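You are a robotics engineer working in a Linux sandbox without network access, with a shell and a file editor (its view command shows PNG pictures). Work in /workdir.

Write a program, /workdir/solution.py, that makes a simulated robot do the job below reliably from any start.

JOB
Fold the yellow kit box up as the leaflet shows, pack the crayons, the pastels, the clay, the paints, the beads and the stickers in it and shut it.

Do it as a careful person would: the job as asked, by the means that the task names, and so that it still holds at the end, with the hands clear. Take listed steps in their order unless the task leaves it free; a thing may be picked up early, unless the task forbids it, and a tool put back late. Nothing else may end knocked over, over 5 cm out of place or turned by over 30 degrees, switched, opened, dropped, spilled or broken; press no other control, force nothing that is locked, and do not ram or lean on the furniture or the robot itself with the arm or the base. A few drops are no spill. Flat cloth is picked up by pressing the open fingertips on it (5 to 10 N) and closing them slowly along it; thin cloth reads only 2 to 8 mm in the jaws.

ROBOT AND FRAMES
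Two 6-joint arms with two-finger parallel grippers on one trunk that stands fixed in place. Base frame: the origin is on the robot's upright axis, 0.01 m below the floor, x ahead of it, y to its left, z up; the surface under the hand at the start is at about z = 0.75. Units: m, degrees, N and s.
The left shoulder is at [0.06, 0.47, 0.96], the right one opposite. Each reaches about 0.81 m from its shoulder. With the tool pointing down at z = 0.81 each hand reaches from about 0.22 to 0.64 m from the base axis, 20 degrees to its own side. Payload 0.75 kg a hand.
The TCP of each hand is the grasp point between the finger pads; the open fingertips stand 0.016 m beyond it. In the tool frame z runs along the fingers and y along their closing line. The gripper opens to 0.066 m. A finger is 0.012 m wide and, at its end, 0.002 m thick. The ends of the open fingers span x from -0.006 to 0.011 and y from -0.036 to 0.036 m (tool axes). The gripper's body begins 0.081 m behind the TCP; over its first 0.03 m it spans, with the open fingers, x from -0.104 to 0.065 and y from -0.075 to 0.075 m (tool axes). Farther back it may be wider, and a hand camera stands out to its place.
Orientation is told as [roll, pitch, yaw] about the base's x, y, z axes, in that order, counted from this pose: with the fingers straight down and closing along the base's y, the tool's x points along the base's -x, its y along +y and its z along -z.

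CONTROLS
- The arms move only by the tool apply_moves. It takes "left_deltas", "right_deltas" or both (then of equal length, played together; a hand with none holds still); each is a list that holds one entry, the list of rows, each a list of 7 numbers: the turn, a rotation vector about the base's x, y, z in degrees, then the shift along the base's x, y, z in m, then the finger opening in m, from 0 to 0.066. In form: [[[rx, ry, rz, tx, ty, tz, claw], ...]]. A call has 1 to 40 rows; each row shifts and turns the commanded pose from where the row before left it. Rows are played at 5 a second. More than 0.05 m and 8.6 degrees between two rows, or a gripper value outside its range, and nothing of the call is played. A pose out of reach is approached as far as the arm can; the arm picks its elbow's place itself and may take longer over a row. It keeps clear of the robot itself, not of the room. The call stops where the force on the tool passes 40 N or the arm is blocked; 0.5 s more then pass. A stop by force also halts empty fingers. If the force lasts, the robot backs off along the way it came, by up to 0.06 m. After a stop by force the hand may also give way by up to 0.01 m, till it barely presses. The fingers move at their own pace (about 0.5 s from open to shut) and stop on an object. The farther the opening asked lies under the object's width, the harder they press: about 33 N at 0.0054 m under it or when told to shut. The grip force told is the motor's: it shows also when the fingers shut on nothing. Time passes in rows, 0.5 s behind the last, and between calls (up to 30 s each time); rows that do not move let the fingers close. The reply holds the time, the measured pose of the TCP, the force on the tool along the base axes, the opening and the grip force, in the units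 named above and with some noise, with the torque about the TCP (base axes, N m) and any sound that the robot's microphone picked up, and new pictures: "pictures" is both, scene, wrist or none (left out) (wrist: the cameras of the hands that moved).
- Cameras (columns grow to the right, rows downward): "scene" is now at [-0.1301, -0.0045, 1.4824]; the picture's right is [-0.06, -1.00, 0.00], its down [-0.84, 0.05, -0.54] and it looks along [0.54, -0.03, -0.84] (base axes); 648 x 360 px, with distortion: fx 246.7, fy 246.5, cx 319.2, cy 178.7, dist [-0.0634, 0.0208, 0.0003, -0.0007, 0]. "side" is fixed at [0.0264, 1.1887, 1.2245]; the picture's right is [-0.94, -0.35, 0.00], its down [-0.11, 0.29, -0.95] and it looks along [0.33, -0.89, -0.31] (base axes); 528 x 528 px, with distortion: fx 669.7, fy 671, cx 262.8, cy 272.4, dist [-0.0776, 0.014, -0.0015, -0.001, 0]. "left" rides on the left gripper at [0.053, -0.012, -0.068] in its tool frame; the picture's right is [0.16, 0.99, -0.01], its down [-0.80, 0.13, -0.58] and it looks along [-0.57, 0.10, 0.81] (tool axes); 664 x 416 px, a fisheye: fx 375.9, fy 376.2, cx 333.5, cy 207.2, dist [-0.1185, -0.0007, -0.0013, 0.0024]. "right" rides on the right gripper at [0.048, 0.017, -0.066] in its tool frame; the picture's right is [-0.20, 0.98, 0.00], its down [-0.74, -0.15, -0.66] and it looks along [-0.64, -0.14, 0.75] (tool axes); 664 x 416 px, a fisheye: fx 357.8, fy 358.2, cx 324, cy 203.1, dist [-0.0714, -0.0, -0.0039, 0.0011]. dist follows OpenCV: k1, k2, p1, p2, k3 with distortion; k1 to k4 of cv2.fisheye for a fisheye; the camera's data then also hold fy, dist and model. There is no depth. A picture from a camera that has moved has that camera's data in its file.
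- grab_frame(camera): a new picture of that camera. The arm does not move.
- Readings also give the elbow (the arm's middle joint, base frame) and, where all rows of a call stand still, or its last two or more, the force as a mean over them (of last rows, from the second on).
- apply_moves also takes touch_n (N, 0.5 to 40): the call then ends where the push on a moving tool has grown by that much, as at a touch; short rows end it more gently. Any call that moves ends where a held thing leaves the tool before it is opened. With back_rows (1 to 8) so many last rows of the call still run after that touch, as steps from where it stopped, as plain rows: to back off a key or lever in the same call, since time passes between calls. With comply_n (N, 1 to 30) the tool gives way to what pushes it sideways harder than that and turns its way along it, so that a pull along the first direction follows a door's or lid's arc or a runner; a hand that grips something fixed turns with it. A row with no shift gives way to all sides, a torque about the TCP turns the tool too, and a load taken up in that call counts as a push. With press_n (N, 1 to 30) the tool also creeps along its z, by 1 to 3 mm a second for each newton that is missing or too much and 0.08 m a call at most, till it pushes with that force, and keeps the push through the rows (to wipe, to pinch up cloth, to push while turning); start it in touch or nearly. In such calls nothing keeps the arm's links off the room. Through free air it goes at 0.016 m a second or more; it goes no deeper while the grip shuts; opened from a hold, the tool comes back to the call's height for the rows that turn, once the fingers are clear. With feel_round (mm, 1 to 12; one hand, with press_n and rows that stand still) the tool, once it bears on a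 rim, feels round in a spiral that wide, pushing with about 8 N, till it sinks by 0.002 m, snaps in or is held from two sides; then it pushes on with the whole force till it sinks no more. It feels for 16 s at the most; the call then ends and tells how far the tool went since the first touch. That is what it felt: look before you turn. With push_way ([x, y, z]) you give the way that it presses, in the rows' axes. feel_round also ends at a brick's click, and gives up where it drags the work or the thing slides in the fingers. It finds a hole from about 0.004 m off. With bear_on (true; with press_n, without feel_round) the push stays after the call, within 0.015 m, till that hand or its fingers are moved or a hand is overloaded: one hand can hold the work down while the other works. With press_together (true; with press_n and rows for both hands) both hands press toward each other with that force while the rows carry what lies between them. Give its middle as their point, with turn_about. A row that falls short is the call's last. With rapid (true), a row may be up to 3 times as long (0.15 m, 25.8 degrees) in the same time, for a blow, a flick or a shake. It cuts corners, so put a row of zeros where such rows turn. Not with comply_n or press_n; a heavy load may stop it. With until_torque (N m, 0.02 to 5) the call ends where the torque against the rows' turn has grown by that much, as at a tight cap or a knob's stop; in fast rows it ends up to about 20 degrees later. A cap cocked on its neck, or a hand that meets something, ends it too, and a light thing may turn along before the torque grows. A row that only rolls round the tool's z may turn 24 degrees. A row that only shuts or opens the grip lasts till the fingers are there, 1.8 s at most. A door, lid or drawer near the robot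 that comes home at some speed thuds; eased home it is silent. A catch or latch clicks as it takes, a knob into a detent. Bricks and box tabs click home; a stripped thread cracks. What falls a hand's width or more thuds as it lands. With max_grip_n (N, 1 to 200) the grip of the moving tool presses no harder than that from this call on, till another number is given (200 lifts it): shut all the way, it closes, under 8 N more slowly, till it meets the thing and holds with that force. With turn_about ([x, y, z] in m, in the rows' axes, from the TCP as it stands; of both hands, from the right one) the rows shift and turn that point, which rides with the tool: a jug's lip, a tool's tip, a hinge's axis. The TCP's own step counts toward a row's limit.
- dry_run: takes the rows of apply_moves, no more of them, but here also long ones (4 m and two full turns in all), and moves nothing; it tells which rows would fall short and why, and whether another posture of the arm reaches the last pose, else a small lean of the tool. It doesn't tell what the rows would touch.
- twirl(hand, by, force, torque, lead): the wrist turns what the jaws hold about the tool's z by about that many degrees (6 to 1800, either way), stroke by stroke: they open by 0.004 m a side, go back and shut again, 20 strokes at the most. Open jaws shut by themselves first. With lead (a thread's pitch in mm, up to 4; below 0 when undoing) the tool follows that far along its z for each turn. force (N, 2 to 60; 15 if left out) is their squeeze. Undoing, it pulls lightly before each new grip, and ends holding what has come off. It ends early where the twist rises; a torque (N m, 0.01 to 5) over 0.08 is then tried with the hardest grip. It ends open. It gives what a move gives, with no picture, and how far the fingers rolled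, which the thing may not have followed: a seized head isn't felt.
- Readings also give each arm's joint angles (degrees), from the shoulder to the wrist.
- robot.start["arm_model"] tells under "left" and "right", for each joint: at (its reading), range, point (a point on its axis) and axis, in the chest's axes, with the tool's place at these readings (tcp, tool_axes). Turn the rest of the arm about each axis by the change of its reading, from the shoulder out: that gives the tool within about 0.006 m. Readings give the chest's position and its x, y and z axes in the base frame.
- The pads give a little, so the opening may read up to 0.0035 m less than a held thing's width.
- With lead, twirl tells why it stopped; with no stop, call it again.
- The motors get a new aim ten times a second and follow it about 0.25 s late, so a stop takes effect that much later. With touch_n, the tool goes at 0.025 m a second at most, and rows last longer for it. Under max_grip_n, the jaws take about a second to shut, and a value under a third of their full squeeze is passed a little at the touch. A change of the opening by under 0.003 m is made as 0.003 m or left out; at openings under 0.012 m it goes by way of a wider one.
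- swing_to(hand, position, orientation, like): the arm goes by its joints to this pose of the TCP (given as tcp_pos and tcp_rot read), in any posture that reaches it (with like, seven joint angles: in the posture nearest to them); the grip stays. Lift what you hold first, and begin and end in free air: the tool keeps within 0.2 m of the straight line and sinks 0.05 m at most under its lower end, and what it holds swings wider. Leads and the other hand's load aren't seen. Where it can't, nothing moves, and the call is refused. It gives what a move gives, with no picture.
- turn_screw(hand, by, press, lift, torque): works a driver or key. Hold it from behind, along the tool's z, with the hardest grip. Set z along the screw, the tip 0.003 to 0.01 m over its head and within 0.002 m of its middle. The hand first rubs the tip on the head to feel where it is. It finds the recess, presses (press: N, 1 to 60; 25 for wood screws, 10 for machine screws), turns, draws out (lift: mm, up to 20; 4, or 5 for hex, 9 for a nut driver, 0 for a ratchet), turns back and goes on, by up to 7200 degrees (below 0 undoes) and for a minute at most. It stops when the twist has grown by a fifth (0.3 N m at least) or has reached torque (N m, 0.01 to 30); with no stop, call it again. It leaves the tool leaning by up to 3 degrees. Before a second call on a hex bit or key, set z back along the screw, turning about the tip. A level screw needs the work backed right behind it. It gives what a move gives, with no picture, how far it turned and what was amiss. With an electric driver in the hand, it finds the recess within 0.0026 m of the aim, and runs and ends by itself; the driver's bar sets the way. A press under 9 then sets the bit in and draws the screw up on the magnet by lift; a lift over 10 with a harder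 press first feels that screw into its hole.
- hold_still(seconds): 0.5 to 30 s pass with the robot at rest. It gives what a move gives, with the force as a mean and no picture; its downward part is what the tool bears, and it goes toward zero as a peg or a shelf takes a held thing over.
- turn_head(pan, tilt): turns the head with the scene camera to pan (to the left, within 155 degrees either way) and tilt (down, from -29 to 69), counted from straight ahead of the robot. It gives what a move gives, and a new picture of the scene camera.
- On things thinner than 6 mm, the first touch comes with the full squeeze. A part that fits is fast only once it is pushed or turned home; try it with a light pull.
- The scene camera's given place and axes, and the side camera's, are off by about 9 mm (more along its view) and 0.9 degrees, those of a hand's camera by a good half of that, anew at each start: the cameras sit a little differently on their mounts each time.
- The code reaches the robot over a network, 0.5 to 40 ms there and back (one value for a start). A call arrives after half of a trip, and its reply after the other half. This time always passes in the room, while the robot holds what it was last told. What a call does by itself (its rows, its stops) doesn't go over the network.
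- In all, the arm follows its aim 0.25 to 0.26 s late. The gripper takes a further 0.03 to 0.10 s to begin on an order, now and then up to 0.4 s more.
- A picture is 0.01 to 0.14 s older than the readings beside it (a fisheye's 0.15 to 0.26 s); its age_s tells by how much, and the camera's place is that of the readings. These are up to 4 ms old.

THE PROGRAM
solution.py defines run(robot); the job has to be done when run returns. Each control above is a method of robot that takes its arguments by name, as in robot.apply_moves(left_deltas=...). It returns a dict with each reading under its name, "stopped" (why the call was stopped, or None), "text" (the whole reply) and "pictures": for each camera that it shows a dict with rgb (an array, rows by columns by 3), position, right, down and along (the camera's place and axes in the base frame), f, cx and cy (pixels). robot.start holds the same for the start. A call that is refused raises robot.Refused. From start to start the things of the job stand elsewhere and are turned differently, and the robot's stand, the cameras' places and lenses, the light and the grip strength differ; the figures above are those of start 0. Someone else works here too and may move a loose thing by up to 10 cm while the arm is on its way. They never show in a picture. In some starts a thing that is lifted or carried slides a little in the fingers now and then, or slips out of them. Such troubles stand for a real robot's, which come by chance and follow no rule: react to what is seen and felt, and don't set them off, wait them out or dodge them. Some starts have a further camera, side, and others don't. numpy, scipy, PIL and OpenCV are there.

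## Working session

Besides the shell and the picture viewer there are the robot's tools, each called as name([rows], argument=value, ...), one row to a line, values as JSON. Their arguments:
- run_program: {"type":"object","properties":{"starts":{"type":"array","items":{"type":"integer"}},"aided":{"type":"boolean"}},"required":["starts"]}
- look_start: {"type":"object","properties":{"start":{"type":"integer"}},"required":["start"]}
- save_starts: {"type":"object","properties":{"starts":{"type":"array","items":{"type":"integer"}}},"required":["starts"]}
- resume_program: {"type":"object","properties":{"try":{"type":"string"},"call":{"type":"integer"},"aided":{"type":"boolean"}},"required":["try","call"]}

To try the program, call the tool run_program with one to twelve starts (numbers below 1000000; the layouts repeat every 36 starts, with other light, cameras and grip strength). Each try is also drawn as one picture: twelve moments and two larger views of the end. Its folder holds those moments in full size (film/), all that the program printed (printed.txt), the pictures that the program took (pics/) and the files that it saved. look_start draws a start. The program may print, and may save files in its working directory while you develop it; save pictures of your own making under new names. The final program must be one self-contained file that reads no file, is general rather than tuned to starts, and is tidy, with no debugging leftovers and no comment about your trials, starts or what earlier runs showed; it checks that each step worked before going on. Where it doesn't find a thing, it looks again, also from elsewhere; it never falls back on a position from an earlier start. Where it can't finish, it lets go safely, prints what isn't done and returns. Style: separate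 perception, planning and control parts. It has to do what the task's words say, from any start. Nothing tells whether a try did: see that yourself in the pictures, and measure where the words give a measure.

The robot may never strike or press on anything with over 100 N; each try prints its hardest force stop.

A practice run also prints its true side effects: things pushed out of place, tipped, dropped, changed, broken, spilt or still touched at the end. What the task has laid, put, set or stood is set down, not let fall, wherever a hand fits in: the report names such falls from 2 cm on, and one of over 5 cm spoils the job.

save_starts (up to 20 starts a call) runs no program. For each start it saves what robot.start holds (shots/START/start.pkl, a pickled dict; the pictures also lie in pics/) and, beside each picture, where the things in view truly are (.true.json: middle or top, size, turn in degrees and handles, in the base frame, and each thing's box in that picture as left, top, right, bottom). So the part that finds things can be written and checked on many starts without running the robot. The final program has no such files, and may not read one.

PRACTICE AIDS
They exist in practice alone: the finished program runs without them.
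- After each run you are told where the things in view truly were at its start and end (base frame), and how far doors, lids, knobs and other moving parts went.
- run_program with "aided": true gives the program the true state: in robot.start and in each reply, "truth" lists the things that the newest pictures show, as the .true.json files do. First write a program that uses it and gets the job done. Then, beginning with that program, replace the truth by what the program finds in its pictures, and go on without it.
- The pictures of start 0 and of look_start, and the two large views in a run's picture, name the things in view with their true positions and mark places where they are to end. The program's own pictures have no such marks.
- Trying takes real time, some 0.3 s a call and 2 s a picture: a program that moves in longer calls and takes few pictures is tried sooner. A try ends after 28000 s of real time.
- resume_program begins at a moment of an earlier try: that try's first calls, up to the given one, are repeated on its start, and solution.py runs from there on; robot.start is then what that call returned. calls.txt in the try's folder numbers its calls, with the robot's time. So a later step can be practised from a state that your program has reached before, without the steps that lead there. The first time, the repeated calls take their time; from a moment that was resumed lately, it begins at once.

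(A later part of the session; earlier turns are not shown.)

```bash
cd /workdir && cat src/55_strokes.py src/60_control.py
```

```text
# ======================================================================================
# Planning: the strokes. Angles that are chosen among are in degrees.
# ======================================================================================
CREASE_TORQUE = (0, 14, 28, 70), (0.1, 1.2, 1.3, 0.75)  # degrees of bend, N m for each metre of crease
HOLD_FORCE = -19 * Z
EAR_FORCE = 0.7
HOVER, LANDING = 0.075, 0.003
FLIPS = (1, -1)


def tool_axes(pointing, closing):
    along = unit(pointing)
    across = unit(closing - along * (along @ closing))
    return np.stack([np.cross(across, along), across, along], 1)


def leaning(world, hand, point, lean, bearing, spin=0):
    """Tool axes in the box's frame, leaning toward the hand's shoulder or `bearing` degrees off that way."""
    home = transform(inverse(world.box), world.kinematics[hand].shoulder) - point
    toward = rotation(Z * bearing * DEG) @ unit(home * [1, 1, 0])
    axes = tool_axes(-Z * np.cos(lean * DEG) - toward * np.sin(lean * DEG), np.cross(toward, Z))
    return axes @ rotation(Z * spin * DEG)


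def tip_lift(axes):
    """How far the middle of a leaning fingertip is above its lowest corner."""
    return 0.0049 * abs(axes[2, 0])


def waypoint(world, point, axes, width, pace=MEDIUM, force=np.zeros(3), lever=0.0, angles=None, heading=None):
    """A waypoint from a pose and a force in the box's frame; the force acts `lever` along the closing line."""
    box = world.box
    tip, force = box @ pose(point, axes), box[:3, :3] @ force
    return Waypoint(tip, width, pace, np.r_[force, np.cross(lever * tip[:3, 1], force)], angles, heading)


def viewing(world, hand, target, distance, lean, bearing, spin):
    """The hand's camera looks past the fingers at a point."""
    axes = leaning(world, hand, target, lean, bearing, spin)
    eye = pose(axes=axes) @ inverse(TIP) @ world.mounts[hand]
    return {"approach": [waypoint(world, target - transform(eye, distance * unit((0, -0.15, 1))), axes, OPEN, FAST)]}


def holding(world, hand, x, y, lean, bearing, spin):
    """Both fingertips press the flat card onto the table."""
    axes = leaning(world, hand, (x, y, 0), lean, bearing, spin)
    pressing = waypoint(world, (x, y, CARD + tip_lift(axes)), axes, OPEN, SLOW, HOLD_FORCE)
    return {"approach": [raised(pressing, HOVER), raised(pressing, 0.008)],
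            "land": [pressing._replace(load=0.4 * pressing.load)],
            "hold": [pressing],
            "leave": [raised(pressing, 0), raised(pressing, HOVER)]}


class Crease:
    """Places the open hand across a level crease. Points are (outward, up) from the crease."""

    def __init__(self, world, name, along, lean, flip):
        panel = PANELS[name]
        self.world, self.axis, self.outward, self.flip = world, panel.axis, np.cross(Z, panel.axis), flip
        self.origin = panel.pivot + along * np.abs(panel.axis)
        self.upright = tool_axes(-Z * np.cos(lean * DEG) - np.abs(panel.axis) * np.sin(lean * DEG), flip * self.outward)

    def vector(self, pair):
        return pair[0] * self.outward + pair[1] * Z

    def edge(self, name):
        """How far outward a flat panel ends."""
        outline = PANELS[name].outline - self.origin
        corners = np.c_[outline @ self.axis, outline @ self.outward]
        return max(a[1] + (b[1] - a[1]) * a[0] / (a[0] - b[0])
                   for a, b in zip(corners, np.roll(corners, -1, 0)) if a[0] * b[0] <= 0 and a[0] != b[0])

    def place(self, finger, point, tilt, width=OPEN, bearer=0, **more):
        """The tip of the outer (+1) or inner (-1) finger at a point, the hand tilted outward."""
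        axes = rotation(-self.axis * tilt * DEG) @ self.upright
        middle = self.origin + self.vector(point) - finger * self.flip * axes[:, 1] * width / 2
        return waypoint(self.world, middle + tip_lift(axes) * Z, axes, width, lever=bearer * self.flip * width / 2, **more)

    def push(self, edge, direction, tilt, force=0.0, squeeze=0.0, gap=0.0, overlap=0.011, **more):
        """The outer finger behind a panel that ends at `edge` and runs at the angle `direction`.

        `force` acts across the panel and `squeeze` along it.
        """
        face, normal = max(direction, (84.5 - tilt) * DEG), polar(direction + np.pi / 2)
        point = edge - CARD / 2 * normal - overlap * polar(face) - gap * polar(face + np.pi / 2)
        point[1] = max(point[1], -MM)
        return self.place(1, point, tilt, bearer=1, force=self.vector(force * normal - squeeze * polar(direction)), **more)

    def prying(self, length, tilt, jog):
        """The outer finger slides along the table to a cut edge and jogs it up, to get under it the next time."""
        def at(gap, height, down, push, **more):
            return self.place(1, (length + gap, height - MM), tilt, bearer=1, pace=SLOW, force=self.vector((-push, -down)), **more)

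        heading = self.world.box[:3, :3] @ self.vector((-0.4, 1))
        return {"approach": [raised(at(0.007, 0, 0, 0), height) for height in (HOVER, 0.008)],
                "land": [at(0.007, 0, 5, 0)],
                "wedge": [at(0.003, 0, 5, 3)] + [at(0, 0, down, 6, heading=heading) for down in np.linspace(5, 1, 10)],
                "jog": [at(0, jog, -0.5, 6, heading=heading)],
                "back": [at(0, jog, 0, 1.5), at(0.007, jog, 0, 0), at(0.007, jog, 0, 0), at(0.006, 0, 0, 0), at(0.006, 0, 5, 0)]}


def crease_length(name):
    return np.ptp(PANELS[name].outline @ PANELS[name].axis)


def steps(start, end, size):
    return np.linspace(start, end, max(2, int(np.ceil(abs(end - start) / size)) + 1))


def flap_folding(world, name, bend, press, along, lean, flip, last_tilt, first_tilt=11):
    """Pries a flap off the table if it is flat, and folds it over to the angle `bend`."""
    crease = Crease(world, name, along, lean, flip)
    length, start = crease.edge(name), max(world.angles[name], 0)

    def at(angle, loaded=False, press=0.0, gap=0.0):
        turned = (angle - start) / DEG
        force = loaded * np.interp(turned, *CREASE_TORQUE) * crease_length(name) / length
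        squeeze = loaded * np.interp(angle / DEG, (18, 55), (6, 0))
        overlap = min(length * np.sin(start) + np.interp(turned, (30, 70), (0.0015, 0.011)), 0.011)
        return crease.push(length * polar(angle), angle, np.interp(angle / DEG, (40, 120), (first_tilt, last_tilt)),
                           force + press, squeeze, gap, overlap, pace=SLOW if turned < 40 else MEDIUM, angles={name: angle})

    if start < 15 * DEG:
        stroke = crease.prying(length, first_tilt, 3.5 * MM)
    else:
        stroke = {"approach": [raised(at(start, gap=0.008), 0.05), at(start, gap=0.008)]}
    rest = 0.55 * bend
    stroke["lift"] = [at(start + angle * DEG, True) for angle in (0, 7, 14, 21, 28)]
    stroke["fold"] = [at(angle, True) for angle in steps(start + 36 * DEG, bend, 11 * DEG)] + [at(bend, True, press)]
    stroke["unload"] = [at(angle) for angle in steps(bend, rest, 20 * DEG)] + [at(rest, gap=0.006)]
    stroke["leave"] = [raised(stroke["unload"][-1], 0.04)]
    return stroke


def shifted(start, shift):
    return start._replace(tip=pose(shift) @ start.tip)


def raised(start, height):
    return shifted(start, height * Z)._replace(pace=FAST, load=NO_LOAD)


def ear_folding(world, hand, name, bend, lean, bearing, flip):
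    """One finger sweeps an ear inward to the angle `bend`; it pushes low so as not to tip the side wall."""
    panel, width = PANELS[name], 0.04
    aim = np.sign(panel.pivot) * (0.108, EAR_CREASE + 0.046, 0)
    pointing = leaning(world, hand, panel.pivot, lean, bearing)[:, 2]
    tipping = []

    def at(angle, push=0.0, gap=0.0):
        frame, facing = (panel_frames({**world.angles, name: each})[name] for each in (angle, np.clip(angle, 0, 80 * DEG)))
        axes = tool_axes(pointing, -flip * facing[:3, 2])
        finger = aim + (FINGER_EDGES * [1, flip, 1]) @ axes.T @ frame[:3, :3]
        finger = finger[within(panel.outline, finger)]
        contact = finger[np.argmax(finger[:, 2])]
        tipping.append(np.cos(angle) * (contact[2] - finger[:4, 2].max()))
        point = transform(frame, aim - (contact[2] + gap) * Z) - flip * axes[:, 1] * width / 2
        return waypoint(world, point, axes, width, force=push * frame[:3, 2], angles={name: angle})

    start, rest = world.angles[name], 0.55 * bend
    stroke = {"approach": [raised(at(start, gap=0.016), 0.06), at(start, gap=0.012)],
              "fold": [at(angle, EAR_FORCE) for angle in steps(start, bend, 15 * DEG)],
              "unload": [at(angle) for angle in steps(bend, rest, 20 * DEG)] + [at(rest, gap=0.008)],
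              "leave": [raised(at(rest, gap=0.008), 0.06)]}
    return stroke if max(tipping) < 3 * MM else None


def front_chain(wall, curl):
    """With the front wall at one angle and the two creases above it sharing another: angles, edge, direction."""
    angles = {"front wall": wall, "wall top": curl / 2, "inner wall": curl / 2}
    edge = WALL * polar(wall) + 0.007 * polar(wall + curl / 2) + 0.0465 * polar(wall + curl)
    return angles, edge, wall + curl


def front_raising(world, along, lean, flip, last_tilt, first_tilt=12):
    """Pries up the end of the front flaps, stands the front wall up and curls the inner wall over."""
    crease = Crease(world, "front wall", along, lean, flip)

    def at(wall, curl, force=0.0, gap=0.0):
        angles, edge, direction = front_chain(wall * DEG, curl * DEG)
        squeeze = np.interp(wall + curl, (18, 50), (4.5, 0)) if force else 0
        return crease.push(edge, direction, np.interp(wall + curl, (50, 180), (first_tilt, last_tilt)), force, squeeze, gap,
                           np.interp(wall + curl, (30, 70), (0.003, 0.012)), pace=SLOW if force else MEDIUM, angles=angles)

    stroke = crease.prying(crease.edge("inner wall"), first_tilt, 0.01)
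    stroke["lift"] = [at(*state) for state in ((0, 0, 0.2), (3, 3, 0.5), (7, 7, 1.1), (12, 11, 2), (18, 13, 2.3))]
    stroke["fold"] = [at(*state) for state in ((22, 25, 2), (27, 38, 2), (35, 48, 2), (47, 52, 2), (60, 54, 2), (70, 57, 2.5),
                                               (76, 65, 3), (77, 78, 3), (78, 92, 3), (80, 106, 3), (82, 118, 3), (83, 130, 3))]
    stroke["unload"] = [at(*state) for state in ((80, 115), (72, 100), (58, 88), (42, 72))] + [at(42, 72, gap=0.008)]
    stroke["leave"] = [raised(stroke["unload"][-1], 0.03)]
    return stroke


def front_locking(world, along, lean, flip, tilt):
    """The inner finger rolls the inner wall down over the ears; the fingers then squeeze its tabs home."""
    crease = Crease(world, "front wall", along, lean, flip)

    def at(wall, curl, width, force=0.0, gap=0.0):
        angles, edge, direction = front_chain(wall * DEG, curl * DEG)
        normal = polar(direction + np.pi / 2)
        point = edge - 0.014 * polar(direction) - (CARD / 2 + gap) * normal
        return crease.place(-1, point, np.interp(wall + curl, (150, 240), (tilt, 0)), width,
                            force=crease.vector(force * normal), pace=SLOW, angles=angles)

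    wall, curl = world.angles["front wall"] / DEG, (world.angles["wall top"] + world.angles["inner wall"]) / DEG
    path = [(wall + share * (90 - wall), curl + share * (max(curl, 100) - curl)) for share in np.linspace(0, 1, 5)]
    angles = front_chain(np.pi / 2, np.pi)[0]
    middle = np.array([-0.0035, 0.016])
    return {"approach": [raised(at(wall, curl, OPEN, gap=0.012), 0.02), at(wall, curl, OPEN, gap=0.012)],
            "fold": [at(*state, OPEN, 1.0) for state in path] + [at(90, angle, OPEN, 3) for angle in (115, 130, 145)],
            "close": [at(90, 150, 0.034, 2), crease.place(0, middle - (0.003, 0), 0, 0.02, pace=SLOW, angles=angles)],
            "squeeze": [crease.place(0, middle, 0, 0, angles=angles)],
            "leave": [crease.place(0, middle, 0, 0.04, angles=angles), crease.place(0, middle + (0, 0.06), 0, 0.04, angles=angles)]}


# ======================================================================================
# Control
# ======================================================================================
Row = namedtuple("Row", "q width load heading", defaults=(None,))


class Servo:
    """Leads one soft arm's command by its sag and its friction, so that the joints arrive where they should."""

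    def __init__(self, kinematics, reply):
        self.kinematics = kinematics
        self.read(reply)
        self.target = Row(self.q, OPEN, NO_LOAD)
        self.lean, self.bias = np.zeros(6), np.zeros(6)
        self.command = kinematics.forward(self.aim(self.q) + START_LEAD)

    def read(self, reply):
        self.q = self.kinematics.read_joints(reply)
        self.width = reply[self.kinematics.hand + "_width"]

    def aim(self, q):
        load = self.kinematics.gravity_load(q)
        return q - SAG_PER_LOAD * load + self.lean * (FRICTION + FRICTION_PER_LOAD * np.abs(load)) + self.bias

    def loaded(self, row):
        return row.q + self.kinematics.deflection(row.q, row.load)

    def advance(self, row):
        """The robot's row of seven numbers that leads on to this target."""
        loaded = self.loaded(row)
        if row.heading is None:
            change = (loaded - self.loaded(self.target)) / (0.04 * DEG) + (loaded - row.q) / (0.5 * DEG)
        else:
            change = 0.25 * np.sign(self.kinematics.solve(pose(MM * row.heading) @ self.kinematics.forward(row.q), row.q) - row.q)
        self.lean = np.clip(self.lean + change, -1, 1)
        self.bias *= np.exp(-np.abs(row.q - self.target.q)[:5].max() / (40 * DEG))
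        command = self.kinematics.forward(self.aim(loaded))
        turn = rotation_vector(command[:3, :3] @ self.command[:3, :3].T) / DEG
        deltas = np.r_[turn, command[:3, 3] - self.command[:3, 3], row.width]
        self.target, self.command = row, command
        return deltas

    def push(self):
        """The force with which the fingertips push, from how far the joints lag behind their aims."""
        compliance = np.stack([self.kinematics.deflection(self.q, axis) for axis in np.eye(6)[:3]], 1)
        return np.linalg.lstsq(compliance, self.loaded(self.target) - self.q, rcond=None)[0]

    def correct(self):
        """Learns from where the joints came to rest in free air."""
        error = self.target.q - self.q
        off = np.abs(error) > DEG * np.array([0.08, 0.08, 0.12, 0.2, 0.2, 0.5])
        self.bias += np.clip(error, -DEG, DEG) * off * np.where(error * self.lean > 0, 0.8, 0.3)
        self.lean = np.sign(error) * off

    def recover(self):
        """After a stop the robot has put its command back to where the arm stands."""
        self.target = Row(self.q, self.target.width, NO_LOAD)
        self.lean, self.bias = np.zeros(6), np.zeros(6)
        self.command = self.kinematics.forward(self.aim(self.q))


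class Arms:
    """Moves the fingertips of both hands along true paths and takes pictures."""

    def __init__(self, robot, world):
        self.robot, self.world = robot, world
        self.servos = {hand: Servo(world.kinematics[hand], robot.start) for hand in HANDS}
        self.offsets = dict.fromkeys(HANDS, 0 * Z)

    def tip(self, hand):
        return self.world.tip(hand, self.servos[hand].q)

    def target(self, hand):
        return self.world.tip(hand, self.servos[hand].target.q)

    def miss(self, hand):
        return self.tip(hand)[:3, 3] - self.target(hand)[:3, 3]

    def lower_finger(self, hand):
        tip, width = self.tip(hand), self.servos[hand].width
        return tip[:3, 3] - np.sign(tip[2, 1]) * tip[:3, 1] * width / 2

    def views(self, reply):
        joints = {hand: servo.q for hand, servo in self.servos.items()}
        widths = {hand: servo.width for hand, servo in self.servos.items()}
        return [View(camera, picture, joints, widths) for camera, picture in reply["pictures"].items()
                if camera != "side"]

    def look(self, *cameras):
        return [view for camera in cameras for view in self.views(self.robot.grab_frame(camera=camera))]

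    def play(self, rows, rest=0, **options):
        """Plays equally long lists of rows, one for each hand that moves."""
        deltas = np.array([[self.servos[hand].advance(row) for row in part + part[-1:] * rest]
                           for hand, part in rows.items()])
        size = np.maximum(np.linalg.norm(deltas[..., :3], axis=2) / 8.5, np.linalg.norm(deltas[..., 3:6], axis=2) / 0.049)
        pieces = np.maximum(np.ceil(size.max(0)), 1).astype(int)
        deltas[..., :6] /= pieces[None, :, None]
        deltas = np.round(np.repeat(deltas, pieces, 1), 9)
        for first in range(0, deltas.shape[1], 40):
            lists = {hand + "_deltas": [part[first:first + 40].tolist()] for hand, part in zip(rows, deltas)}
            reply = self.robot.apply_moves(**lists, **options)
            for servo in self.servos.values():
                servo.read(reply)
            if reply["stopped"]:
                for hand in rows:
                    self.servos[hand].recover()
                raise (Slip if "left the tool" in reply["stopped"] else Failure)(reply["stopped"])
        return reply

    def move(self, paths, rest=0, **options):
        """Follows straight lines through waypoints; the hands reach their n-th waypoints together."""
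        rows = {hand: [self.servos[hand].target] for hand in paths}
        for leg in zip(*([shifted(goal, self.offsets[hand]) for goal in path] for hand, path in paths.items())):
            starts = [self.world.tip(hand, rows[hand][-1].q) for hand in paths]
            count = 1
            for start, goal in zip(starts, leg):
                distance, angle = separation(start, goal.tip)
                count = max(count, int(np.ceil(max(distance / goal.pace, angle / min(7 * DEG, 8 * goal.pace)) - 0.2)))
            for hand, start, goal in zip(paths, starts, leg):
                before = rows[hand][-1]
                for share in np.arange(1, count + 1) / count:
                    q = self.world.joints_for(hand, blend(start, goal.tip, share), rows[hand][-1].q)
                    if q is None or np.any(q < JOINT_RANGE[0]) or np.any(q > JOINT_RANGE[1]):
                        raise Failure(f"the {hand} hand cannot reach its way")
                    rows[hand].append(Row(q, before.width + share * (goal.width - before.width),
                                          before.load + share * (goal.load - before.load), goal.heading))
        return self.play({hand: part[1:] for hand, part in rows.items()}, rest, **options)

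    def land(self, goals):
        """Lets the hands sink under their waypoints' loads till they bear; later moves keep to the height found."""
        self.offsets.update({hand: self.offsets[hand] * [1, 1, 0] + LANDING * Z for hand in goals})
        for _ in range(8):
            self.move({hand: [goal] for hand, goal in goals.items()}, rest=1)
            for hand in goals:
                self.offsets[hand] = self.offsets[hand] + self.miss(hand) * Z
            goals = {hand: goal for hand, goal in goals.items() if abs(self.miss(hand)[2]) > 0.5 * MM}
            if not goals:
                return

    def swing(self, goals, rest=0):
        """Moves by the joints through free air; `goals` holds joint angles and an opening for a hand."""
        self.offsets.update(dict.fromkeys(goals, 0 * Z))
        before = {hand: self.servos[hand].target[:2] for hand in HANDS}
        rows = {hand: [] for hand in HANDS}
        for station in Planner(self.world).route(before, goals):
            count = 0
            for hand in HANDS:
                tips = [self.world.tip(hand, q) for q in np.linspace(before[hand][0], station[hand][0], 9)]
                distance, angle = 8 * np.max([separation(a, b) for a, b in zip(tips, tips[1:])], 0)
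                count = max(count, int(np.ceil(max(distance / 0.042, angle / (8 * DEG), 1e-3))))
            for hand in HANDS:
                rows[hand] += [Row(q, station[hand][1], NO_LOAD)
                               for q in np.linspace(before[hand][0], station[hand][0], count + 1)[1:]]
            before = station
        self.play({hand: part for hand, part in rows.items()
                   if hand in goals or np.ptp([row.q for row in part], axis=0).max() > 1e-6}, rest)

    def settle(self, *hands, within=1.5 * MM):
        """Works off what is left of the hands' errors in free air."""
        for _ in range(4):
            off = [hand for hand in hands if np.linalg.norm(self.miss(hand)) > within]
            if not off:
                return
            for hand in off:
                self.servos[hand].correct()
            self.play({hand: [self.servos[hand].target] for hand in off}, rest=1)
```

```bash
cd /workdir && cat src/70_job.py src/devwrap.py src/e7.py src/e12.py
```

```text
# ======================================================================================
# The job
# ======================================================================================
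SETTING_TIME = 6  # seconds for which a crease is held so that it keeps its share of the bend
KEPT_SHARE = 0.595
LEANS = (-40, -30, -20, -10, 0, 10, 20, 30, 40)
HOLD_SPOTS = {"floor": {"x": (-0.04, 0.0, 0.04), "y": (-0.06, -0.02, 0.02, 0.06)},
              "lid": {"x": (-0.04, 0.0, 0.04), "y": (0.18, 0.21)},
              "front": {"x": (-0.04, 0.0, 0.04), "y": (-0.04, -0.01)},
              "back": {"x": (-0.04, 0.0, 0.04), "y": (0.06, 0.17)}}
Step = namedtuple("Step", "hands make choices touched spot")


def family(name):
    """A panel, its parent and all that hangs on it."""
    members = [name]
    for child in HINGES:
        if PANELS[child].parent in members:
            members.append(child)
    return members + [PANELS[name].parent]


def side_step(side):
    name = side + " side"
    choices = dict(along=(-0.07, -0.04, -0.01, 0.01, 0.04, 0.07), lean=LEANS, flip=FLIPS, last_tilt=(0, 20))
    return Step(HANDS, lambda world, hand, **choice: flap_folding(world, name, 148 * DEG, 7, **choice), choices, family(name), "floor")


def ear_step(name, bend):
    hand, spot = ("left", "back") if "front" in name else ("right", "front")
    choices = dict(lean=(0, 10, 20, 30), bearing=(-75, -50, -25, 0, 25, 50, 75), flip=FLIPS)
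    touched = family(name) + ["floor", "front wall", "wall top", "inner wall", "back wall", "lid"]
    return Step([hand], partial(ear_folding, name=name, bend=bend), choices, touched, spot)


def front_step():
    choices = dict(along=(-0.025, 0, 0.025), lean=LEANS, flip=FLIPS, last_tilt=(0, 20))
    return Step(["left"], lambda world, hand, **choice: front_raising(world, **choice), choices, family("front wall"), "floor")


def lock_step():
    choices = dict(along=(0,), lean=LEANS, flip=FLIPS, tilt=(-10, 0, 10))
    touched = family("front wall") + ["left front ear", "right front ear"]
    return Step(["left"], lambda world, hand, **choice: front_locking(world, **choice), choices, touched, "floor")


class Job:
    def __init__(self, arms):
        self.arms, self.world, self.robot = arms, arms.world, arms.robot

    def choose(self, step):
        planner, best = Planner(self.world), (np.inf,)
        flat = [name for name, frame in panel_frames(self.world.angles).items() if frame[2, 2] > 0.99]
        holds = dict(HOLD_SPOTS[step.spot], lean=(15, 28, 38), bearing=(-50, -25, 0, 25, 50), spin=(0, 180))
        for hand in step.hands:
            workers = planner.plans(hand, partial(step.make, self.world, hand), step.choices, step.touched,
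                                    self.arms.servos[hand].q, lambda lean, **_: (lean / 50) ** 2)
            if workers:
                holders = planner.plans(other(hand), partial(holding, self.world, other(hand)), holds, flat,
                                        self.arms.servos[other(hand)].q, lambda lean, **_: (lean / 70) ** 2)
                best = planner.pair(workers, holders, best[0]) or best
        if best[0] == np.inf:
            raise Failure("there is no room for both hands")
        return best[1:]

    def play(self, phase, *plans, **options):
        paths = {plan.hand: plan.stroke[phase] for plan in plans if phase in plan.stroke}
        return paths and self.arms.move(paths, **options)

    def begin(self, *plans):
        self.arms.swing({plan.hand: (plan.joints[0], plan.stroke["approach"][0].width) for plan in plans})
        self.play("approach", *plans, rest=1)
        self.arms.settle(plans[0].hand)

    def hold_down(self, worker, holder):
        """The holding hand presses the box down and leans against the push that is to come."""
        pushes = [point.load * [1, 1, 0, 0, 0, 0] for phase in worker.stroke.values() for point in phase]
        hold = holder.stroke["hold"][0]
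        self.arms.land({plan.hand: plan.stroke["land"][0] for plan in (worker, holder) if "land" in plan.stroke})
        self.arms.move({holder.hand: [hold, hold._replace(load=hold.load - 0.5 * max(pushes, key=np.linalg.norm))]})

    def pry(self, worker):
        """Gets the outer finger under a flat flap's edge and lifts it; tells whether the flap came along."""
        arms, hand, jog = self.arms, worker.hand, worker.stroke["jog"][0]
        inward, table = unit(jog.load[:3] * [1, 1, 0]), arms.lower_finger(hand)[2]
        wanted = jog.tip[2, 3] - worker.stroke["land"][0].tip[2, 3]
        self.play("wedge", worker)
        for _ in range(4):
            arms.move({hand: [jog]}, rest=1)
            rise = arms.lower_finger(hand)[2] - table
            R.say('rise %.1f in %.1f' % (rise / MM, arms.miss(hand) @ inward / MM))
            if rise > 0.65 * wanted:
                break
            jog = shifted(jog, (wanted - rise) * Z)
        arms.offsets[hand] = arms.offsets[hand] + np.clip(arms.miss(hand) @ inward, -5 * MM, 5 * MM) * inward
        self.play("back", worker)
        self.play("wedge", worker)
        self.play("lift", worker)
        return arms.miss(hand) @ inward < 12 * MM

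    def fold(self, step):
        worker, holder = self.choose(step)
        self.begin(worker, holder)
        self.hold_down(worker, holder)
        if "wedge" in worker.stroke:
            for _ in range(4):
                if self.pry(worker):
                    break
                self.arms.move({worker.hand: [raised(worker.stroke["lift"][-1], 0.005), raised(worker.stroke["land"][0], 0.02)]})
                self.arms.land({worker.hand: worker.stroke["land"][0]})
        else:
            self.play("lift", worker)
        self.play("fold", worker)
        self.robot.hold_still(seconds=SETTING_TIME)
        self.play("unload", worker)
        self.play("leave", worker)
        self.play("leave", holder)

    def fold_side(self, side):
        self.fold(side_step(side))
        self.world.expect({side + " side": 87 * DEG, **{f"{side} {end} ear": -14 * DEG for end in ("front", "back")}})

    def fold_ear(self, name, bend):
        self.fold(ear_step(name, bend))
        self.world.expect({name: KEPT_SHARE * bend})

    def raise_front(self):
        self.fold(front_step())
        self.world.expect(front_chain(52 * DEG, 83 * DEG)[0])

    def lock_front(self):
        worker, holder = self.choose(lock_step())
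        self.begin(worker, holder)
        self.hold_down(worker, holder)
        self.play("fold", worker)
        for phase in ("close", "squeeze", "squeeze"):
            with suppress(Slip):
                self.play(phase, worker, max_grip_n=30, rest=5)
        self.play("leave", worker)
        self.play("leave", holder)
        self.world.expect({**front_chain(np.pi / 2, np.pi)[0], **{f"{side} {part}": np.pi / 2 for side in HANDS for part in ("side", "front ear")}})


import pickle, time, base64, traceback
np.set_printoptions(precision=1, suppress=True, linewidth=200)
class Recorder:
    """dev only: logs every call and checkpoints"""
    def __init__(s, robot, n0=0):
        s.r = robot; s.start = robot.start; s.Refused = robot.Refused; s.n = n0; s.log = []; s.marks = {}; s.ctx = None; s.truth = robot.start.get('truth'); s.lines = []
        s.rec('start', {}, robot.start)
    def rec(s, name, kw, res):
        e = {k: v for k, v in res.items() if k not in ('pictures', 'text')}
        e['pictures'] = {c: {k: v for k, v in p.items() if k != 'rgb'} for c, p in res.get('pictures', {}).items()}
        e['extra'] = [l for l in res['text'].split('\n') if not l.startswith(('left', 'right', 'chest', 'head', 'time', 'taken'))]
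        e.update(n=s.n, call=name, kw=kw)
        if e['extra']: s.say('   !', e['extra'])
        if s.ctx:
            a = s.ctx; e['state'] = a.world.state.copy(); e['mounts'] = dict(a.world.mounts)
            e['servo'] = {h: dict(q=v.q, w=v.width, target=tuple(v.target), lean=v.lean.copy(), bias=v.bias.copy(), command=v.command) for h, v in a.servos.items()}
        if res.get('truth'): s.truth = res['truth']
        if 'time_s' in res: s.last = res
        s.log.append(e)
    def say(s, *a): s.lines.append(f'[{s.n}] ' + ' '.join(map(str, a)))
    def __getattr__(s, name):
        def f(**kw):
            res = getattr(s.r, name)(**kw); s.n += 1; s.rec(name, kw, res); return res
        return f
    def mark(s, name, extra=None):
        a = s.ctx
        s.marks[name] = pickle.loads(pickle.dumps(dict(n=s.n, extra=extra, world=(a.world.state, a.world.covariance, a.world.mounts), things={k: tuple(v) for k, v in a.world.things.items()}, offset=s.__dict__.get('offset'),
            servo={h: dict(q=v.q, width=v.width, target=tuple(v.target), lean=v.lean, bias=v.bias, command=v.command) for h, v in a.servos.items()})))
        s.say('== mark', name, 't', s.last['time_s'] if 'last' in s.__dict__ else '')
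    def save(s):
        pickle.dump(dict(log=s.log, marks=s.marks), open('log.pkl', 'wb')); open('say.txt', 'w').write('\n'.join(s.lines) + '\n')
def restore(robot, M):
    rec = Recorder(robot, M.get('n', 0)); w = World({h: Kinematics(h) for h in HANDS})
    if 'world' in M: w.state, w.covariance, w.mounts = M['world']
    w.things = {k: Solid(*v) for k, v in M.get('things', {}).items()}; rec.offset = M.get('offset')
    if 'servo' in M:
        a = Arms.__new__(Arms); a.robot, a.world, a.servos, a.offsets = rec, w, {}, dict.fromkeys(HANDS, 0 * Z)
        for h, d in M['servo'].items():
            v = Servo.__new__(Servo); v.__dict__.update(d, kinematics=w.kinematics[h], target=Row(*d['target'])); a.servos[h] = v
    else: a = Arms(rec, w)
    rec.ctx = a
    global R; R = rec
    return a
def tell(tag, *hands):
    a = R.ctx; B = inverse(a.world.box)
    for h in hands:
        R.say(tag, h[0], 'at', transform(B, a.tip(h)[:3, 3]) / MM, 'miss', B[:3, :3] @ a.miss(h) / MM, 'push', B[:3, :3] @ a.servos[h].push(), 'F', np.round(B[:3, :3] @ R.last[h + '_wrist_force']).astype(int), 'w %.0f' % (a.servos[h].width / MM))
def short(n): return ''.join(x[0] for x in n.replace('yellow kit box ', '').split())
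def snap(tag, *cams):
    for c in cams: R.grab_frame(camera=c)
    if R.truth:
        b = [t for t in R.truth if t['name'] == 'yellow kit box']
        R.say(tag, 'TRUE', *[(t['centre'], t['yaw'], t['tilt']) for t in b], ' '.join(sorted('%s=%.1f' % (short(t['name']), t['now']) for t in R.truth if abs(t.get('now', 0)) > .5)))
def run(robot):
    a = restore(robot, pickle.loads(base64.b64decode(SAVED)))
    try: experiment(a, a.world)
    except Exception: R.say(traceback.format_exc()[-900:])
    finally: R.save()
def tool(w, p, pointing, closing, off=0):
    z = unit(pointing); y = unit(np.array(closing) - z * (z @ closing))
    return w.box @ pose(np.array(p) * MM - y * off, np.stack([np.cross(y, z), y, z], 1))
def lean(d, a): return -Z * np.cos(a * DEG) - unit(d) * np.sin(a * DEG)
def now(n): return ([x['now'] for x in R.truth if x['name'].endswith(n)] + [np.nan])[0]
def spy(job, pics=()):
    play, begin = job.play, job.begin
    def wrapped(phase, W, *more, **kw):
        r = play(phase, W, *more, **kw)
        if phase in pics and phase in W.stroke: tell(phase, W.hand); snap(phase, W.hand)
        return r
    def begun(*plans):
        R.say('plan', *['%s %.2f %s' % (p.hand[0], p.cost, list(p.choice.values())) for p in plans]); return begin(*plans)
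    job.play, job.begin = wrapped, begun
    return job
def true_pose(T, angles):
    F = panel_frames(angles); A = []; B = []
    for t in T:
        n = t['name'].replace('yellow kit box ', '')
        if n == 'yellow kit box': A.append((0, 0)); B.append(t['centre'][:2])
        if n in HINGES: A.append(transform(F[n], PANELS[n].pivot)[:2]); B.append(t['pivot'][:2])
    A = np.array(A); B = np.array(B); a = A - A.mean(0); b = B - B.mean(0)
    M = pose(axes=rotation(Z * np.arctan2((a[:, 0] * b[:, 1] - a[:, 1] * b[:, 0]).sum(), (a * b).sum()))); M[:2, 3] = B.mean(0) - M[:2, :2] @ A.mean(0)
    return M
def sync(tag, *cams):
    """dev only: box pose and hinges from the truth; OFFSET = my frame from true frame"""
    w = R.ctx.world; T = []
    for c in cams: R.grab_frame(camera=c); T += [t for t in R.truth if t['name'] not in [u['name'] for u in T]]
    R.truth = T; snap(tag)
    if 'MOCK' in globals(): return
    w.expect({t['name'][15:]: t['now'] * DEG for t in T if 'now' in t})
    B = R.offset @ true_pose(T, w.angles)
    w.state[w.slots['box'][2:5]] = np.arctan2(B[1, 0], B[0, 0]), B[0, 3], B[1, 3]
def calibrated(a):
    Watcher(a).calibrate(); w = a.world; R.offset = w.box @ inverse(pose(w.table * Z) @ true_pose(R.start['truth'], {})); R.mark('cal')
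    T = {t['name']: t for t in R.start['truth']}
    R.say('table %.4f' % w.table, 'leaflet' in w.things, *[(transform(inverse(R.offset), w.things[n].pose[:3, 3]) - T[n]['centre'])[:2] / MM if n in w.things and n in T else n for n in PACKS])
def experiment(a, w):
    j = spy(Job(a), ('back', 'lift', 'fold', 'close'))
    S = [('cal', lambda: calibrated(a), 'lid', -9), ('s1', lambda: j.fold_side('left'), 'left side', 60), ('s2', lambda: j.fold_side('right'), 'right side', 60),
         ('e1', lambda: j.fold_ear('left front ear', 135 * DEG), 'left front ear', 50), ('e2', lambda: j.fold_ear('right front ear', 135 * DEG), 'right front ear', 50),
         ('f1', j.raise_front, 'front wall', 30), ('f2', j.lock_front, 'front wall', 80)]
    done = pickle.loads(base64.b64decode(SAVED)).get('name'); k = [s[0] for s in S].index(done) + 1 if done else 0
    for tag, f, n, least in S[k:]:
        f(); sync(tag, 'left', 'right'); R.mark(tag)
        if w.angles[n] < least * DEG: break
    snap('end', 'scene')
def experiment(a, w):
    j = spy(Job(a), ('close',))
    W, H = j.choose(lock_step()); j.begin(W, H); j.hold_down(W, H); j.play('fold', W); j.play('close', W)
    s = W.stroke['squeeze'][0]
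    for g, dz, f in ((30, 0, 0), (10, 0, 0), (10, 3, 7), (10, 4, 14), (20, 5, 20)):
        with suppress(Failure): a.move({'left': [shifted(s, -dz * MM * Z)._replace(load=np.r_[0, 0, -f, 0, 0, 0])]}, rest=8, max_grip_n=g)
        tell('g%d' % g, 'left'); snap('', 'left')
    a.move({'left': [s]}); j.play('leave', W); j.play('leave', H)
    sync('f2', 'left', 'right'); R.mark('f2')
    Watcher(a).overview(); sync('f3', 'scene')
```

```bash
cd /workdir && cat src/10_geometry.py src/20_arm.py src/40_vision.py
```

```text
"""Folds the yellow kit box, packs the six packs into it and shuts it."""
import itertools
from collections import namedtuple
from contextlib import suppress
from functools import cached_property, partial

import cv2
import numpy as np
from scipy.optimize import least_squares
from scipy.spatial.distance import cdist
from scipy.spatial.transform import Rotation

# ======================================================================================
# Geometry
# ======================================================================================
DEG = np.pi / 180
MM = 0.001
X, Y, Z = np.eye(3)
NO_LOAD = np.zeros(6)  # force and torque
HANDS = ("left", "right")
Solid = namedtuple("Solid", "pose size")


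class Failure(Exception):
    """A step that cannot be done or did not work."""


class Slip(Failure):
    """What the jaws held has given way or slipped out."""


def other(hand):
    return HANDS[1 - HANDS.index(hand)]


def unit(v):
    v = np.asarray(v, float)
    return v / (np.linalg.norm(v, axis=-1, keepdims=True) + 1e-12)


def polar(angle):
    return np.array([np.cos(angle), np.sin(angle)])


def wrap(angle):
    return (angle + np.pi) % (2 * np.pi) - np.pi


def rotation(vector):
    return cv2.Rodrigues(np.asarray(vector, float))[0]


def rotation_vector(matrix):
    return Rotation.from_matrix(matrix).as_rotvec()


def pose(position=(0, 0, 0), axes=np.eye(3)):
    result = np.eye(4)
    result[:3, :3], result[:3, 3] = axes, position
    return result


def small_pose(twist):
    """Pose from a rotation vector followed by a shift."""
    return pose(twist[3:], rotation(twist[:3]))


def inverse(frame):
    return pose(-frame[:3, :3].T @ frame[:3, 3], frame[:3, :3].T)


def transform(frame, points):
    return np.asarray(points, float) @ frame[:3, :3].T + frame[:3, 3]


def turn_about(point, axis, angle):
    axes = rotation(np.asarray(axis) * angle)
    return pose(point - axes @ point, axes)


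def blend(start, end, share):
    turn = rotation_vector(end[:3, :3] @ start[:3, :3].T)
    return pose(start[:3, 3] + share * (end[:3, 3] - start[:3, 3]), rotation(share * turn) @ start[:3, :3])


def separation(start, end):
    """Distance and angle between two poses."""
    return (np.linalg.norm(end[:3, 3] - start[:3, 3]),
            np.linalg.norm(rotation_vector(end[:3, :3] @ start[:3, :3].T)))


def corners(solid):
    return transform(solid.pose, np.array(list(itertools.product((-0.5, 0.5), repeat=3))) * solid.size)


def level_pose(x, y, z, yaw):
    return pose((x, y, z), rotation(Z * yaw))


def within(outline, points, margin=0.0):
    """Which points lie over a convex outline, at least `margin` inside its edges."""
    inwards = np.cross(Z, unit(np.roll(outline, -1, 0) - outline))
    inwards *= np.sign(np.sum(inwards * (outline.mean(0) - outline), 1))[:, None]
    return np.all(points @ inwards.T - np.sum(inwards * outline, 1) > margin, -1)


# ======================================================================================
# Model of the arms
# ======================================================================================
OPEN = 0.066
TOOL_DOWN = np.diag([-1.0, 1.0, -1.0])
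TIP = pose((0.0027, 0, 0.016))  # middle of the fingertips in the tool frame
UPPER_ARM = np.array([0.05955, 0, 0.3])
FOREARM = 0.3
WRIST_TO_TCP = 0.1997
JOINT_RANGE = DEG * np.array([[-175, -104, 2, -175, -105, -175], [175, 70, 178, 175, 126, 175]])
JOINT_STIFFNESS = np.array([43.0, 265, 227, 78, 37, 10.4])  # N m / rad
SAG_PER_LOAD = DEG * np.array([0, 2.57, 1.70, 3.59, 3.22, 0])
FRICTION = DEG * np.array([0.06, -0.06, 0.11, 0.15, 0.17, 0.18])
FRICTION_PER_LOAD = DEG * np.array([0, 2.01, 0.79, 1.72, 1.07, 0])
START_LEAD = DEG * np.array([0, 0.22, 0.05, 0, 0, 0])
BASE_PLATE = Solid(pose((-0.015, 0, 0.8)), np.array([0.4, 1.2, 0.07]))


class Kinematics:
    """The nominal chain of one arm, as its readings have it."""

    def __init__(self, hand):
        self.hand = hand
        self.mirror = -1 if hand == "left" else 1
        self.shoulder = np.array([0.06, -0.47 * self.mirror, 0.96])

    def chain(self, q):
        """The TCP's pose, and a point and the direction of each joint's axis."""
        frames = [rotation(Z * q[0])]
        for axis, angle in zip((Y, Y, Z, Y, Z), q[1:]):
            frames.append(frames[-1] @ rotation(axis * angle))
        elbow = self.shoulder + frames[1] @ UPPER_ARM
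        wrist = elbow + frames[2][:, 2] * FOREARM
        points = np.array([self.shoulder, self.shoulder, elbow, wrist, wrist, wrist])
        axes = np.array([frame[:, column] for frame, column in zip(frames, (2, 1, 1, 2, 1, 2))])
        return pose(wrist + frames[5][:, 2] * WRIST_TO_TCP, frames[5]), points, axes

    def forward(self, q):
        return self.chain(q)[0]

    def solve(self, tcp, near=None):
        """Joint angles for a TCP pose, or None when it is out of reach."""
        wrist = tcp[:3, 3] - tcp[:3, 2] * WRIST_TO_TCP - self.shoulder
        upper, kink = np.linalg.norm(UPPER_ARM), np.arctan2(UPPER_ARM[0], UPPER_ARM[2])
        cosine = (wrist @ wrist - upper ** 2 - FOREARM ** 2) / (2 * upper * FOREARM)
        if abs(cosine) > 1:
            return None
        bend = np.arccos(cosine)
        waist = np.arctan2(wrist[1], wrist[0])
        lift = (np.arctan2(np.hypot(*wrist[:2]), wrist[2]) - kink
                - np.arctan2(FOREARM * np.sin(bend), upper + FOREARM * cosine))
        rest = (rotation(Z * waist) @ rotation(Y * (lift + bend + kink))).T @ tcp[:3, :3]
        q = np.array([waist, lift, bend + kink, np.arctan2(rest[1, 2], rest[0, 2]),
                      np.arccos(np.clip(rest[2, 2], -1, 1)), np.arctan2(rest[2, 1], -rest[2, 0])])
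        if near is None:
            return q
        flipped = q * [1, 1, 1, 1, -1, 1] + [0, 0, 0, np.pi, 0, np.pi]
        return min((near + wrap(option - near) for option in (q, flipped)), key=lambda o: np.abs(o - near).sum())

    def read_tcp(self, reply):
        axes = Rotation.from_euler("xyz", reply[self.hand + "_tcp_rot"], degrees=True).as_matrix()
        return pose(reply[self.hand + "_tcp_pos"], axes @ TOOL_DOWN)

    def read_joints(self, reply):
        """The joint readings, sharpened by the finer reading of the TCP."""
        signs = [self.mirror, 1, 1, self.mirror, 1, self.mirror]
        coarse = DEG * np.array(reply[self.hand + "_joint angles"])[[0, 1, 3, 4, 5, 6]] * signs
        fine = self.solve(self.read_tcp(reply), coarse)
        return coarse if fine is None else fine

    def gravity_load(self, q):
        """The arm's own weight on each joint, as a lever in metres."""
        tcp, points, axes = self.chain(q)
        hand = 0.0784 * tcp[:3, 2] - 0.0026 * tcp[:3, 0]
        forearm = hand + points[3] - points[2]
        upper = points[2] - points[1]
        whole = forearm + 0.783 * upper - 0.111 * np.cross(axes[1], upper)
        levers = np.array([whole, whole, forearm, hand, hand, hand])
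        return axes[:, 1] * levers[:, 0] - axes[:, 0] * levers[:, 1]

    def deflection(self, q, load):
        """How far the joints' aims must lead for the hand to exert a force and a torque at its tip."""
        tcp, points, axes = self.chain(q)
        return np.c_[np.cross(axes, (tcp @ TIP)[:3, 3] - points), axes] @ load / JOINT_STIFFNESS


def finger_section(height, width):
    """Corners of the finger on the tool's +y side at a height above its tip."""
    near, far = 0.00764 + 0.204 * height, -0.00218 - 0.356 * height
    inner, outer = width / 2 + 0.0974 * height, width / 2 + 0.00174 + 0.427 * min(height, 0.058)
    return np.array([[x, y, 0.016 - height] for x, y in ((near, outer), (near, inner), (far, inner), (far, outer))])


FINGER = MM * np.array([(2.4, 2, 12, 5), (1.6, 4.5, 2, 8), (6, 8, -12, 8), (-5, 8, -12, 8), (9, 12, -27, 10),
                        (-11, 12, -27, 10), (12, 16, -44, 13), (-15, 16, -44, 13)])
FINGER_SPHERES = 2 * len(FINGER)
BODY = MM * np.array([(x, y, -80, 19) for x in (-11, 13) for y in (-60, -30, 0, 30, 60)]
                     + [(-5, 0, -112, 36), (-5, 0, -152, 36), (0, 0, -200, 45), (-50, 0, -120, 20), (-82, 0, -108, 29)])
FINGER_EDGES = np.concatenate([finger_section(height, 0) - TIP[:3, 3] for height in np.arange(0, 0.06, MM)])


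def hand_spheres(width, mount):
    """Spheres around the fingers, the gripper's body and its camera, in the tool frame."""
    finger = FINGER + [0, width / 2, 0, 0]
    return np.r_[finger, finger * [1, -1, 1, 1], BODY, [[*(mount[:3, 3] - 0.008 * mount[:3, 2]), 0.017]]]


# ======================================================================================
# Perception: pictures
# ======================================================================================
Pack = namedtuple("Pack", "size hue saturation")
PACKS = {"crayons": Pack(MM * np.array([87, 51.5, 18]), 5, 0.68), "pastels": Pack(MM * np.array([75, 43, 19]), 214, 0.62),
         "clay": Pack(MM * np.array([70, 36, 21]), 128, 0.56), "paints": Pack(MM * np.array([62, 32, 18]), 27, 0.7),
         "beads": Pack(MM * np.array([48, 36, 21]), 333, 0.42), "stickers": Pack(MM * np.array([52, 40, 16]), 272, 0.42)}
COLOURS = [*PACKS, "table", "card", "grey", "dark"]


def tint(hue, saturation):
    return saturation * np.exp(1j * DEG * hue)


class View:
    """One picture with its lens and the state of the arms when it was taken."""

    def __init__(self, camera, picture, joints, widths):
        self.camera, self.lens, self.joints, self.widths = camera, picture, joints, widths
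        self.rgb = cv2.GaussianBlur(np.asarray(picture["rgb"], np.float32), (0, 0), 0.8)
        self.brightness = self.rgb.mean(2)
        self.warmth = self.rgb[..., 0] - self.rgb[..., 2]
        self.yellowness = self.warmth / (3 * self.brightness + 30)
        left, _, right = np.linalg.svd(np.stack([picture[axis] for axis in ("right", "down", "along")], 1))
        self.given_pose = pose(picture["position"], left @ right)

    @cached_property
    def chroma(self):
        """Each pixel's saturation and hue as one complex number."""
        hue, saturation, _ = cv2.split(cv2.cvtColor(self.rgb / 255, cv2.COLOR_RGB2HSV))
        return tint(hue, saturation)

    @cached_property
    def tints(self):
        """The chroma of each of COLOURS in this picture's light."""
        hue, saturation = np.angle(self.chroma, deg=True) % 360, np.abs(self.chroma)

        def typical(first, last, least, default):
            chosen = (hue > first) & (hue < last) & (saturation > least) & (self.brightness > 55)
            return (np.median(hue[chosen]), np.median(saturation[chosen])) if chosen.mean() > 0.01 else default

        table, card = typical(140, 245, 0.13, (200, 0.3)), typical(34, 65, 0.45, (44, 0.68))
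        tints = {name: tint(pack.hue, pack.saturation) for name, pack in PACKS.items()}
        tints.update(table=tint(table[0], min(table[1], 0.48)), card=tint(*card), grey=0)
        tints.update(pastels=tint(214, max(0.58, abs(tints["table"]) + 0.26)), paints=tint(card[0] - 15, card[1]))
        return tints

    @cached_property
    def labels(self):
        """For each pixel, the number of the nearest of COLOURS."""
        nearest = np.argmin([np.abs(self.chroma - each) for each in self.tints.values()], 0)
        return np.where(self.rgb.max(2) > 33, nearest, COLOURS.index("dark"))

    def mask(self, *colours):
        return np.isin(self.labels, [COLOURS.index(colour) for colour in colours]).astype(np.float32)

    def pixels(self, local):
        """Where points given in the camera's frame show in the picture."""
        k = self.lens["dist"]
        if self.lens["model"] == "fisheye":
            radius = np.hypot(local[..., 0], local[..., 1]) + 1e-12
            angle = np.minimum(np.arctan2(radius, local[..., 2]), 1.5)
            square = angle ** 2
            scale = angle * (1 + square * (k[0] + square * (k[1] + square * (k[2] + square * k[3])))) / radius
            x, y = local[..., 0] * scale, local[..., 1] * scale
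        else:
            depth = np.maximum(local[..., 2], 1e-3)
            a, b = local[..., 0] / depth, local[..., 1] / depth
            square = np.minimum(a * a + b * b, 4)
            scale = 1 + square * (k[0] + square * (k[1] + square * k[4]))
            x = a * scale + 2 * k[2] * a * b + k[3] * (square + 2 * a * a)
            y = b * scale + k[2] * (square + 2 * b * b) + 2 * k[3] * a * b
        return np.stack([self.lens["f"] * x + self.lens["cx"], self.lens["fy"] * y + self.lens["cy"]], -1)

    def project(self, eye, points):
        return self.pixels((points - eye[:3, 3]) @ eye[:3, :3])

    def silhouette(self, eye, *bodies):
        """Mask of what convex bodies, each given by its corners, cover in the picture."""
        mask = np.zeros(self.brightness.shape, np.uint8)
        for body in bodies:
            cv2.fillConvexPoly(mask, cv2.convexHull(np.round(self.project(eye, body)).astype(np.int32)), 1)
        return mask > 0

    def edge_pixels(self, eye, points, tangents, outwards):
        """Pixels of points on an edge, and the edge's outward normals in the picture."""
        pixels = self.project(eye, points)
        along = self.project(eye, points + MM * tangents) - pixels
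        normals = unit(along[..., ::-1] * [1, -1])
        facing = np.sum((self.project(eye, points + MM * outwards) - pixels) * normals, -1, keepdims=True)
        return pixels, normals * np.where(facing < 0, -1, 1)


def sample(image, pixels):
    grid = np.asarray(pixels, np.float32)
    if grid.ndim == 2:
        return sample(image, grid[:, None])[:, 0]
    if not grid.size:
        return np.zeros(grid.shape[:2] + image.shape[2:], image.dtype)
    return cv2.remap(image, grid, None, cv2.INTER_LINEAR, borderValue=0)


class Profiles:
    """Short lines across an expected edge, sampled every half pixel."""

    def __init__(self, pixels, normals, reach):
        steps = np.arange(-reach - 3, reach + 3.1, 0.5)
        self.offsets = steps[6:-6]
        self.grid = pixels[:, None] + normals[:, None] * steps[None, :, None]

    def flanks(self, image):
        values = sample(image, self.grid)
        return values[:, :-12], values[:, 12:]

    def slope(self, image):
        values = sample(image, self.grid)
        return values[:, 8:-4] - values[:, 4:-8]

    def peak(self, strength, allowed):
        """Which lines have an allowed peak, and its offset in pixels."""
        rows = np.arange(len(strength))
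        best = np.clip(np.argmax(strength * allowed, 1), 1, strength.shape[1] - 2)
        before, top, after = (strength[rows, best + shift] for shift in (-1, 0, 1))
        found = allowed[rows, best] & (top >= before) & (top >= after) & (top > 0)
        return found, self.offsets[best] + 0.25 * (before - after) / np.minimum(before - 2 * top + after, -1e-6)


def finger_edges(width):
    """The fingers' outline as the hand's own camera sees it: points, tangents, outward directions."""
    sections = np.array([finger_section(height, width) for height in np.arange(0.002, 0.04, 0.0015)])
    end = np.linspace([-0.001, width / 2, 0.016], [0.005, width / 2, 0.016], 12)
    points, tangents, outwards = [end], [np.tile(X, (12, 1))], [np.tile(Z, (12, 1))]
    for corner in (0, 2):
        points.append(sections[:, corner])
        tangents.append(unit(np.gradient(sections[:, corner], axis=0)))
        outwards.append(unit(sections[:, corner] - sections.mean(1)))
    return [np.concatenate(part + [half * [1, -1, 1] for half in part]) for part in (points, tangents, outwards)]


def fit_mount(view, mount):
    """Corrects a hand camera's pose in the tool frame by the outline of the open fingers."""
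    edges = finger_edges(view.widths[view.camera])
    value = view.rgb.max(2)
    _, normals = view.edge_pixels(mount, *edges)
    shifts = MM * np.mgrid[-12:13, -12:13, -24:25:3].reshape(3, -1).T
    pixels = view.pixels(transform(inverse(mount), edges[0][::3]) - shifts[:, None])
    soft = cv2.GaussianBlur(np.log(value + 20), (0, 0), 2)
    contrast = sample(soft, pixels + 4 * normals[::3]) - sample(soft, pixels - 4 * normals[::3])
    twist = np.r_[0, 0, 0, shifts[np.argmax(contrast.sum(1))]]
    prior = np.diag(np.repeat([0.3 * DEG, 10 * MM], 3) ** -2.0)
    for reach in (10, 6, 4, 3, 3):
        pixels, normals = view.edge_pixels(mount @ small_pose(twist), *edges)
        profiles = Profiles(pixels, normals, reach)
        inside, outside = profiles.flanks(value)
        found, offsets = profiles.peak(profiles.slope(value), (inside < 0.6 * outside) & (inside < 90))
        slopes = np.stack([np.sum((view.project(mount @ small_pose(twist + step), edges[0]) - pixels) * normals, 1)
                           for step in 1e-6 * np.eye(6)], 1) / 1e-6
        weighted = slopes.T * found / np.hypot(1, 4 * offsets / reach)
        twist += np.linalg.solve(weighted @ slopes + prior, weighted @ (offsets * found) - prior @ twist)
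    return mount @ small_pose(twist)
```

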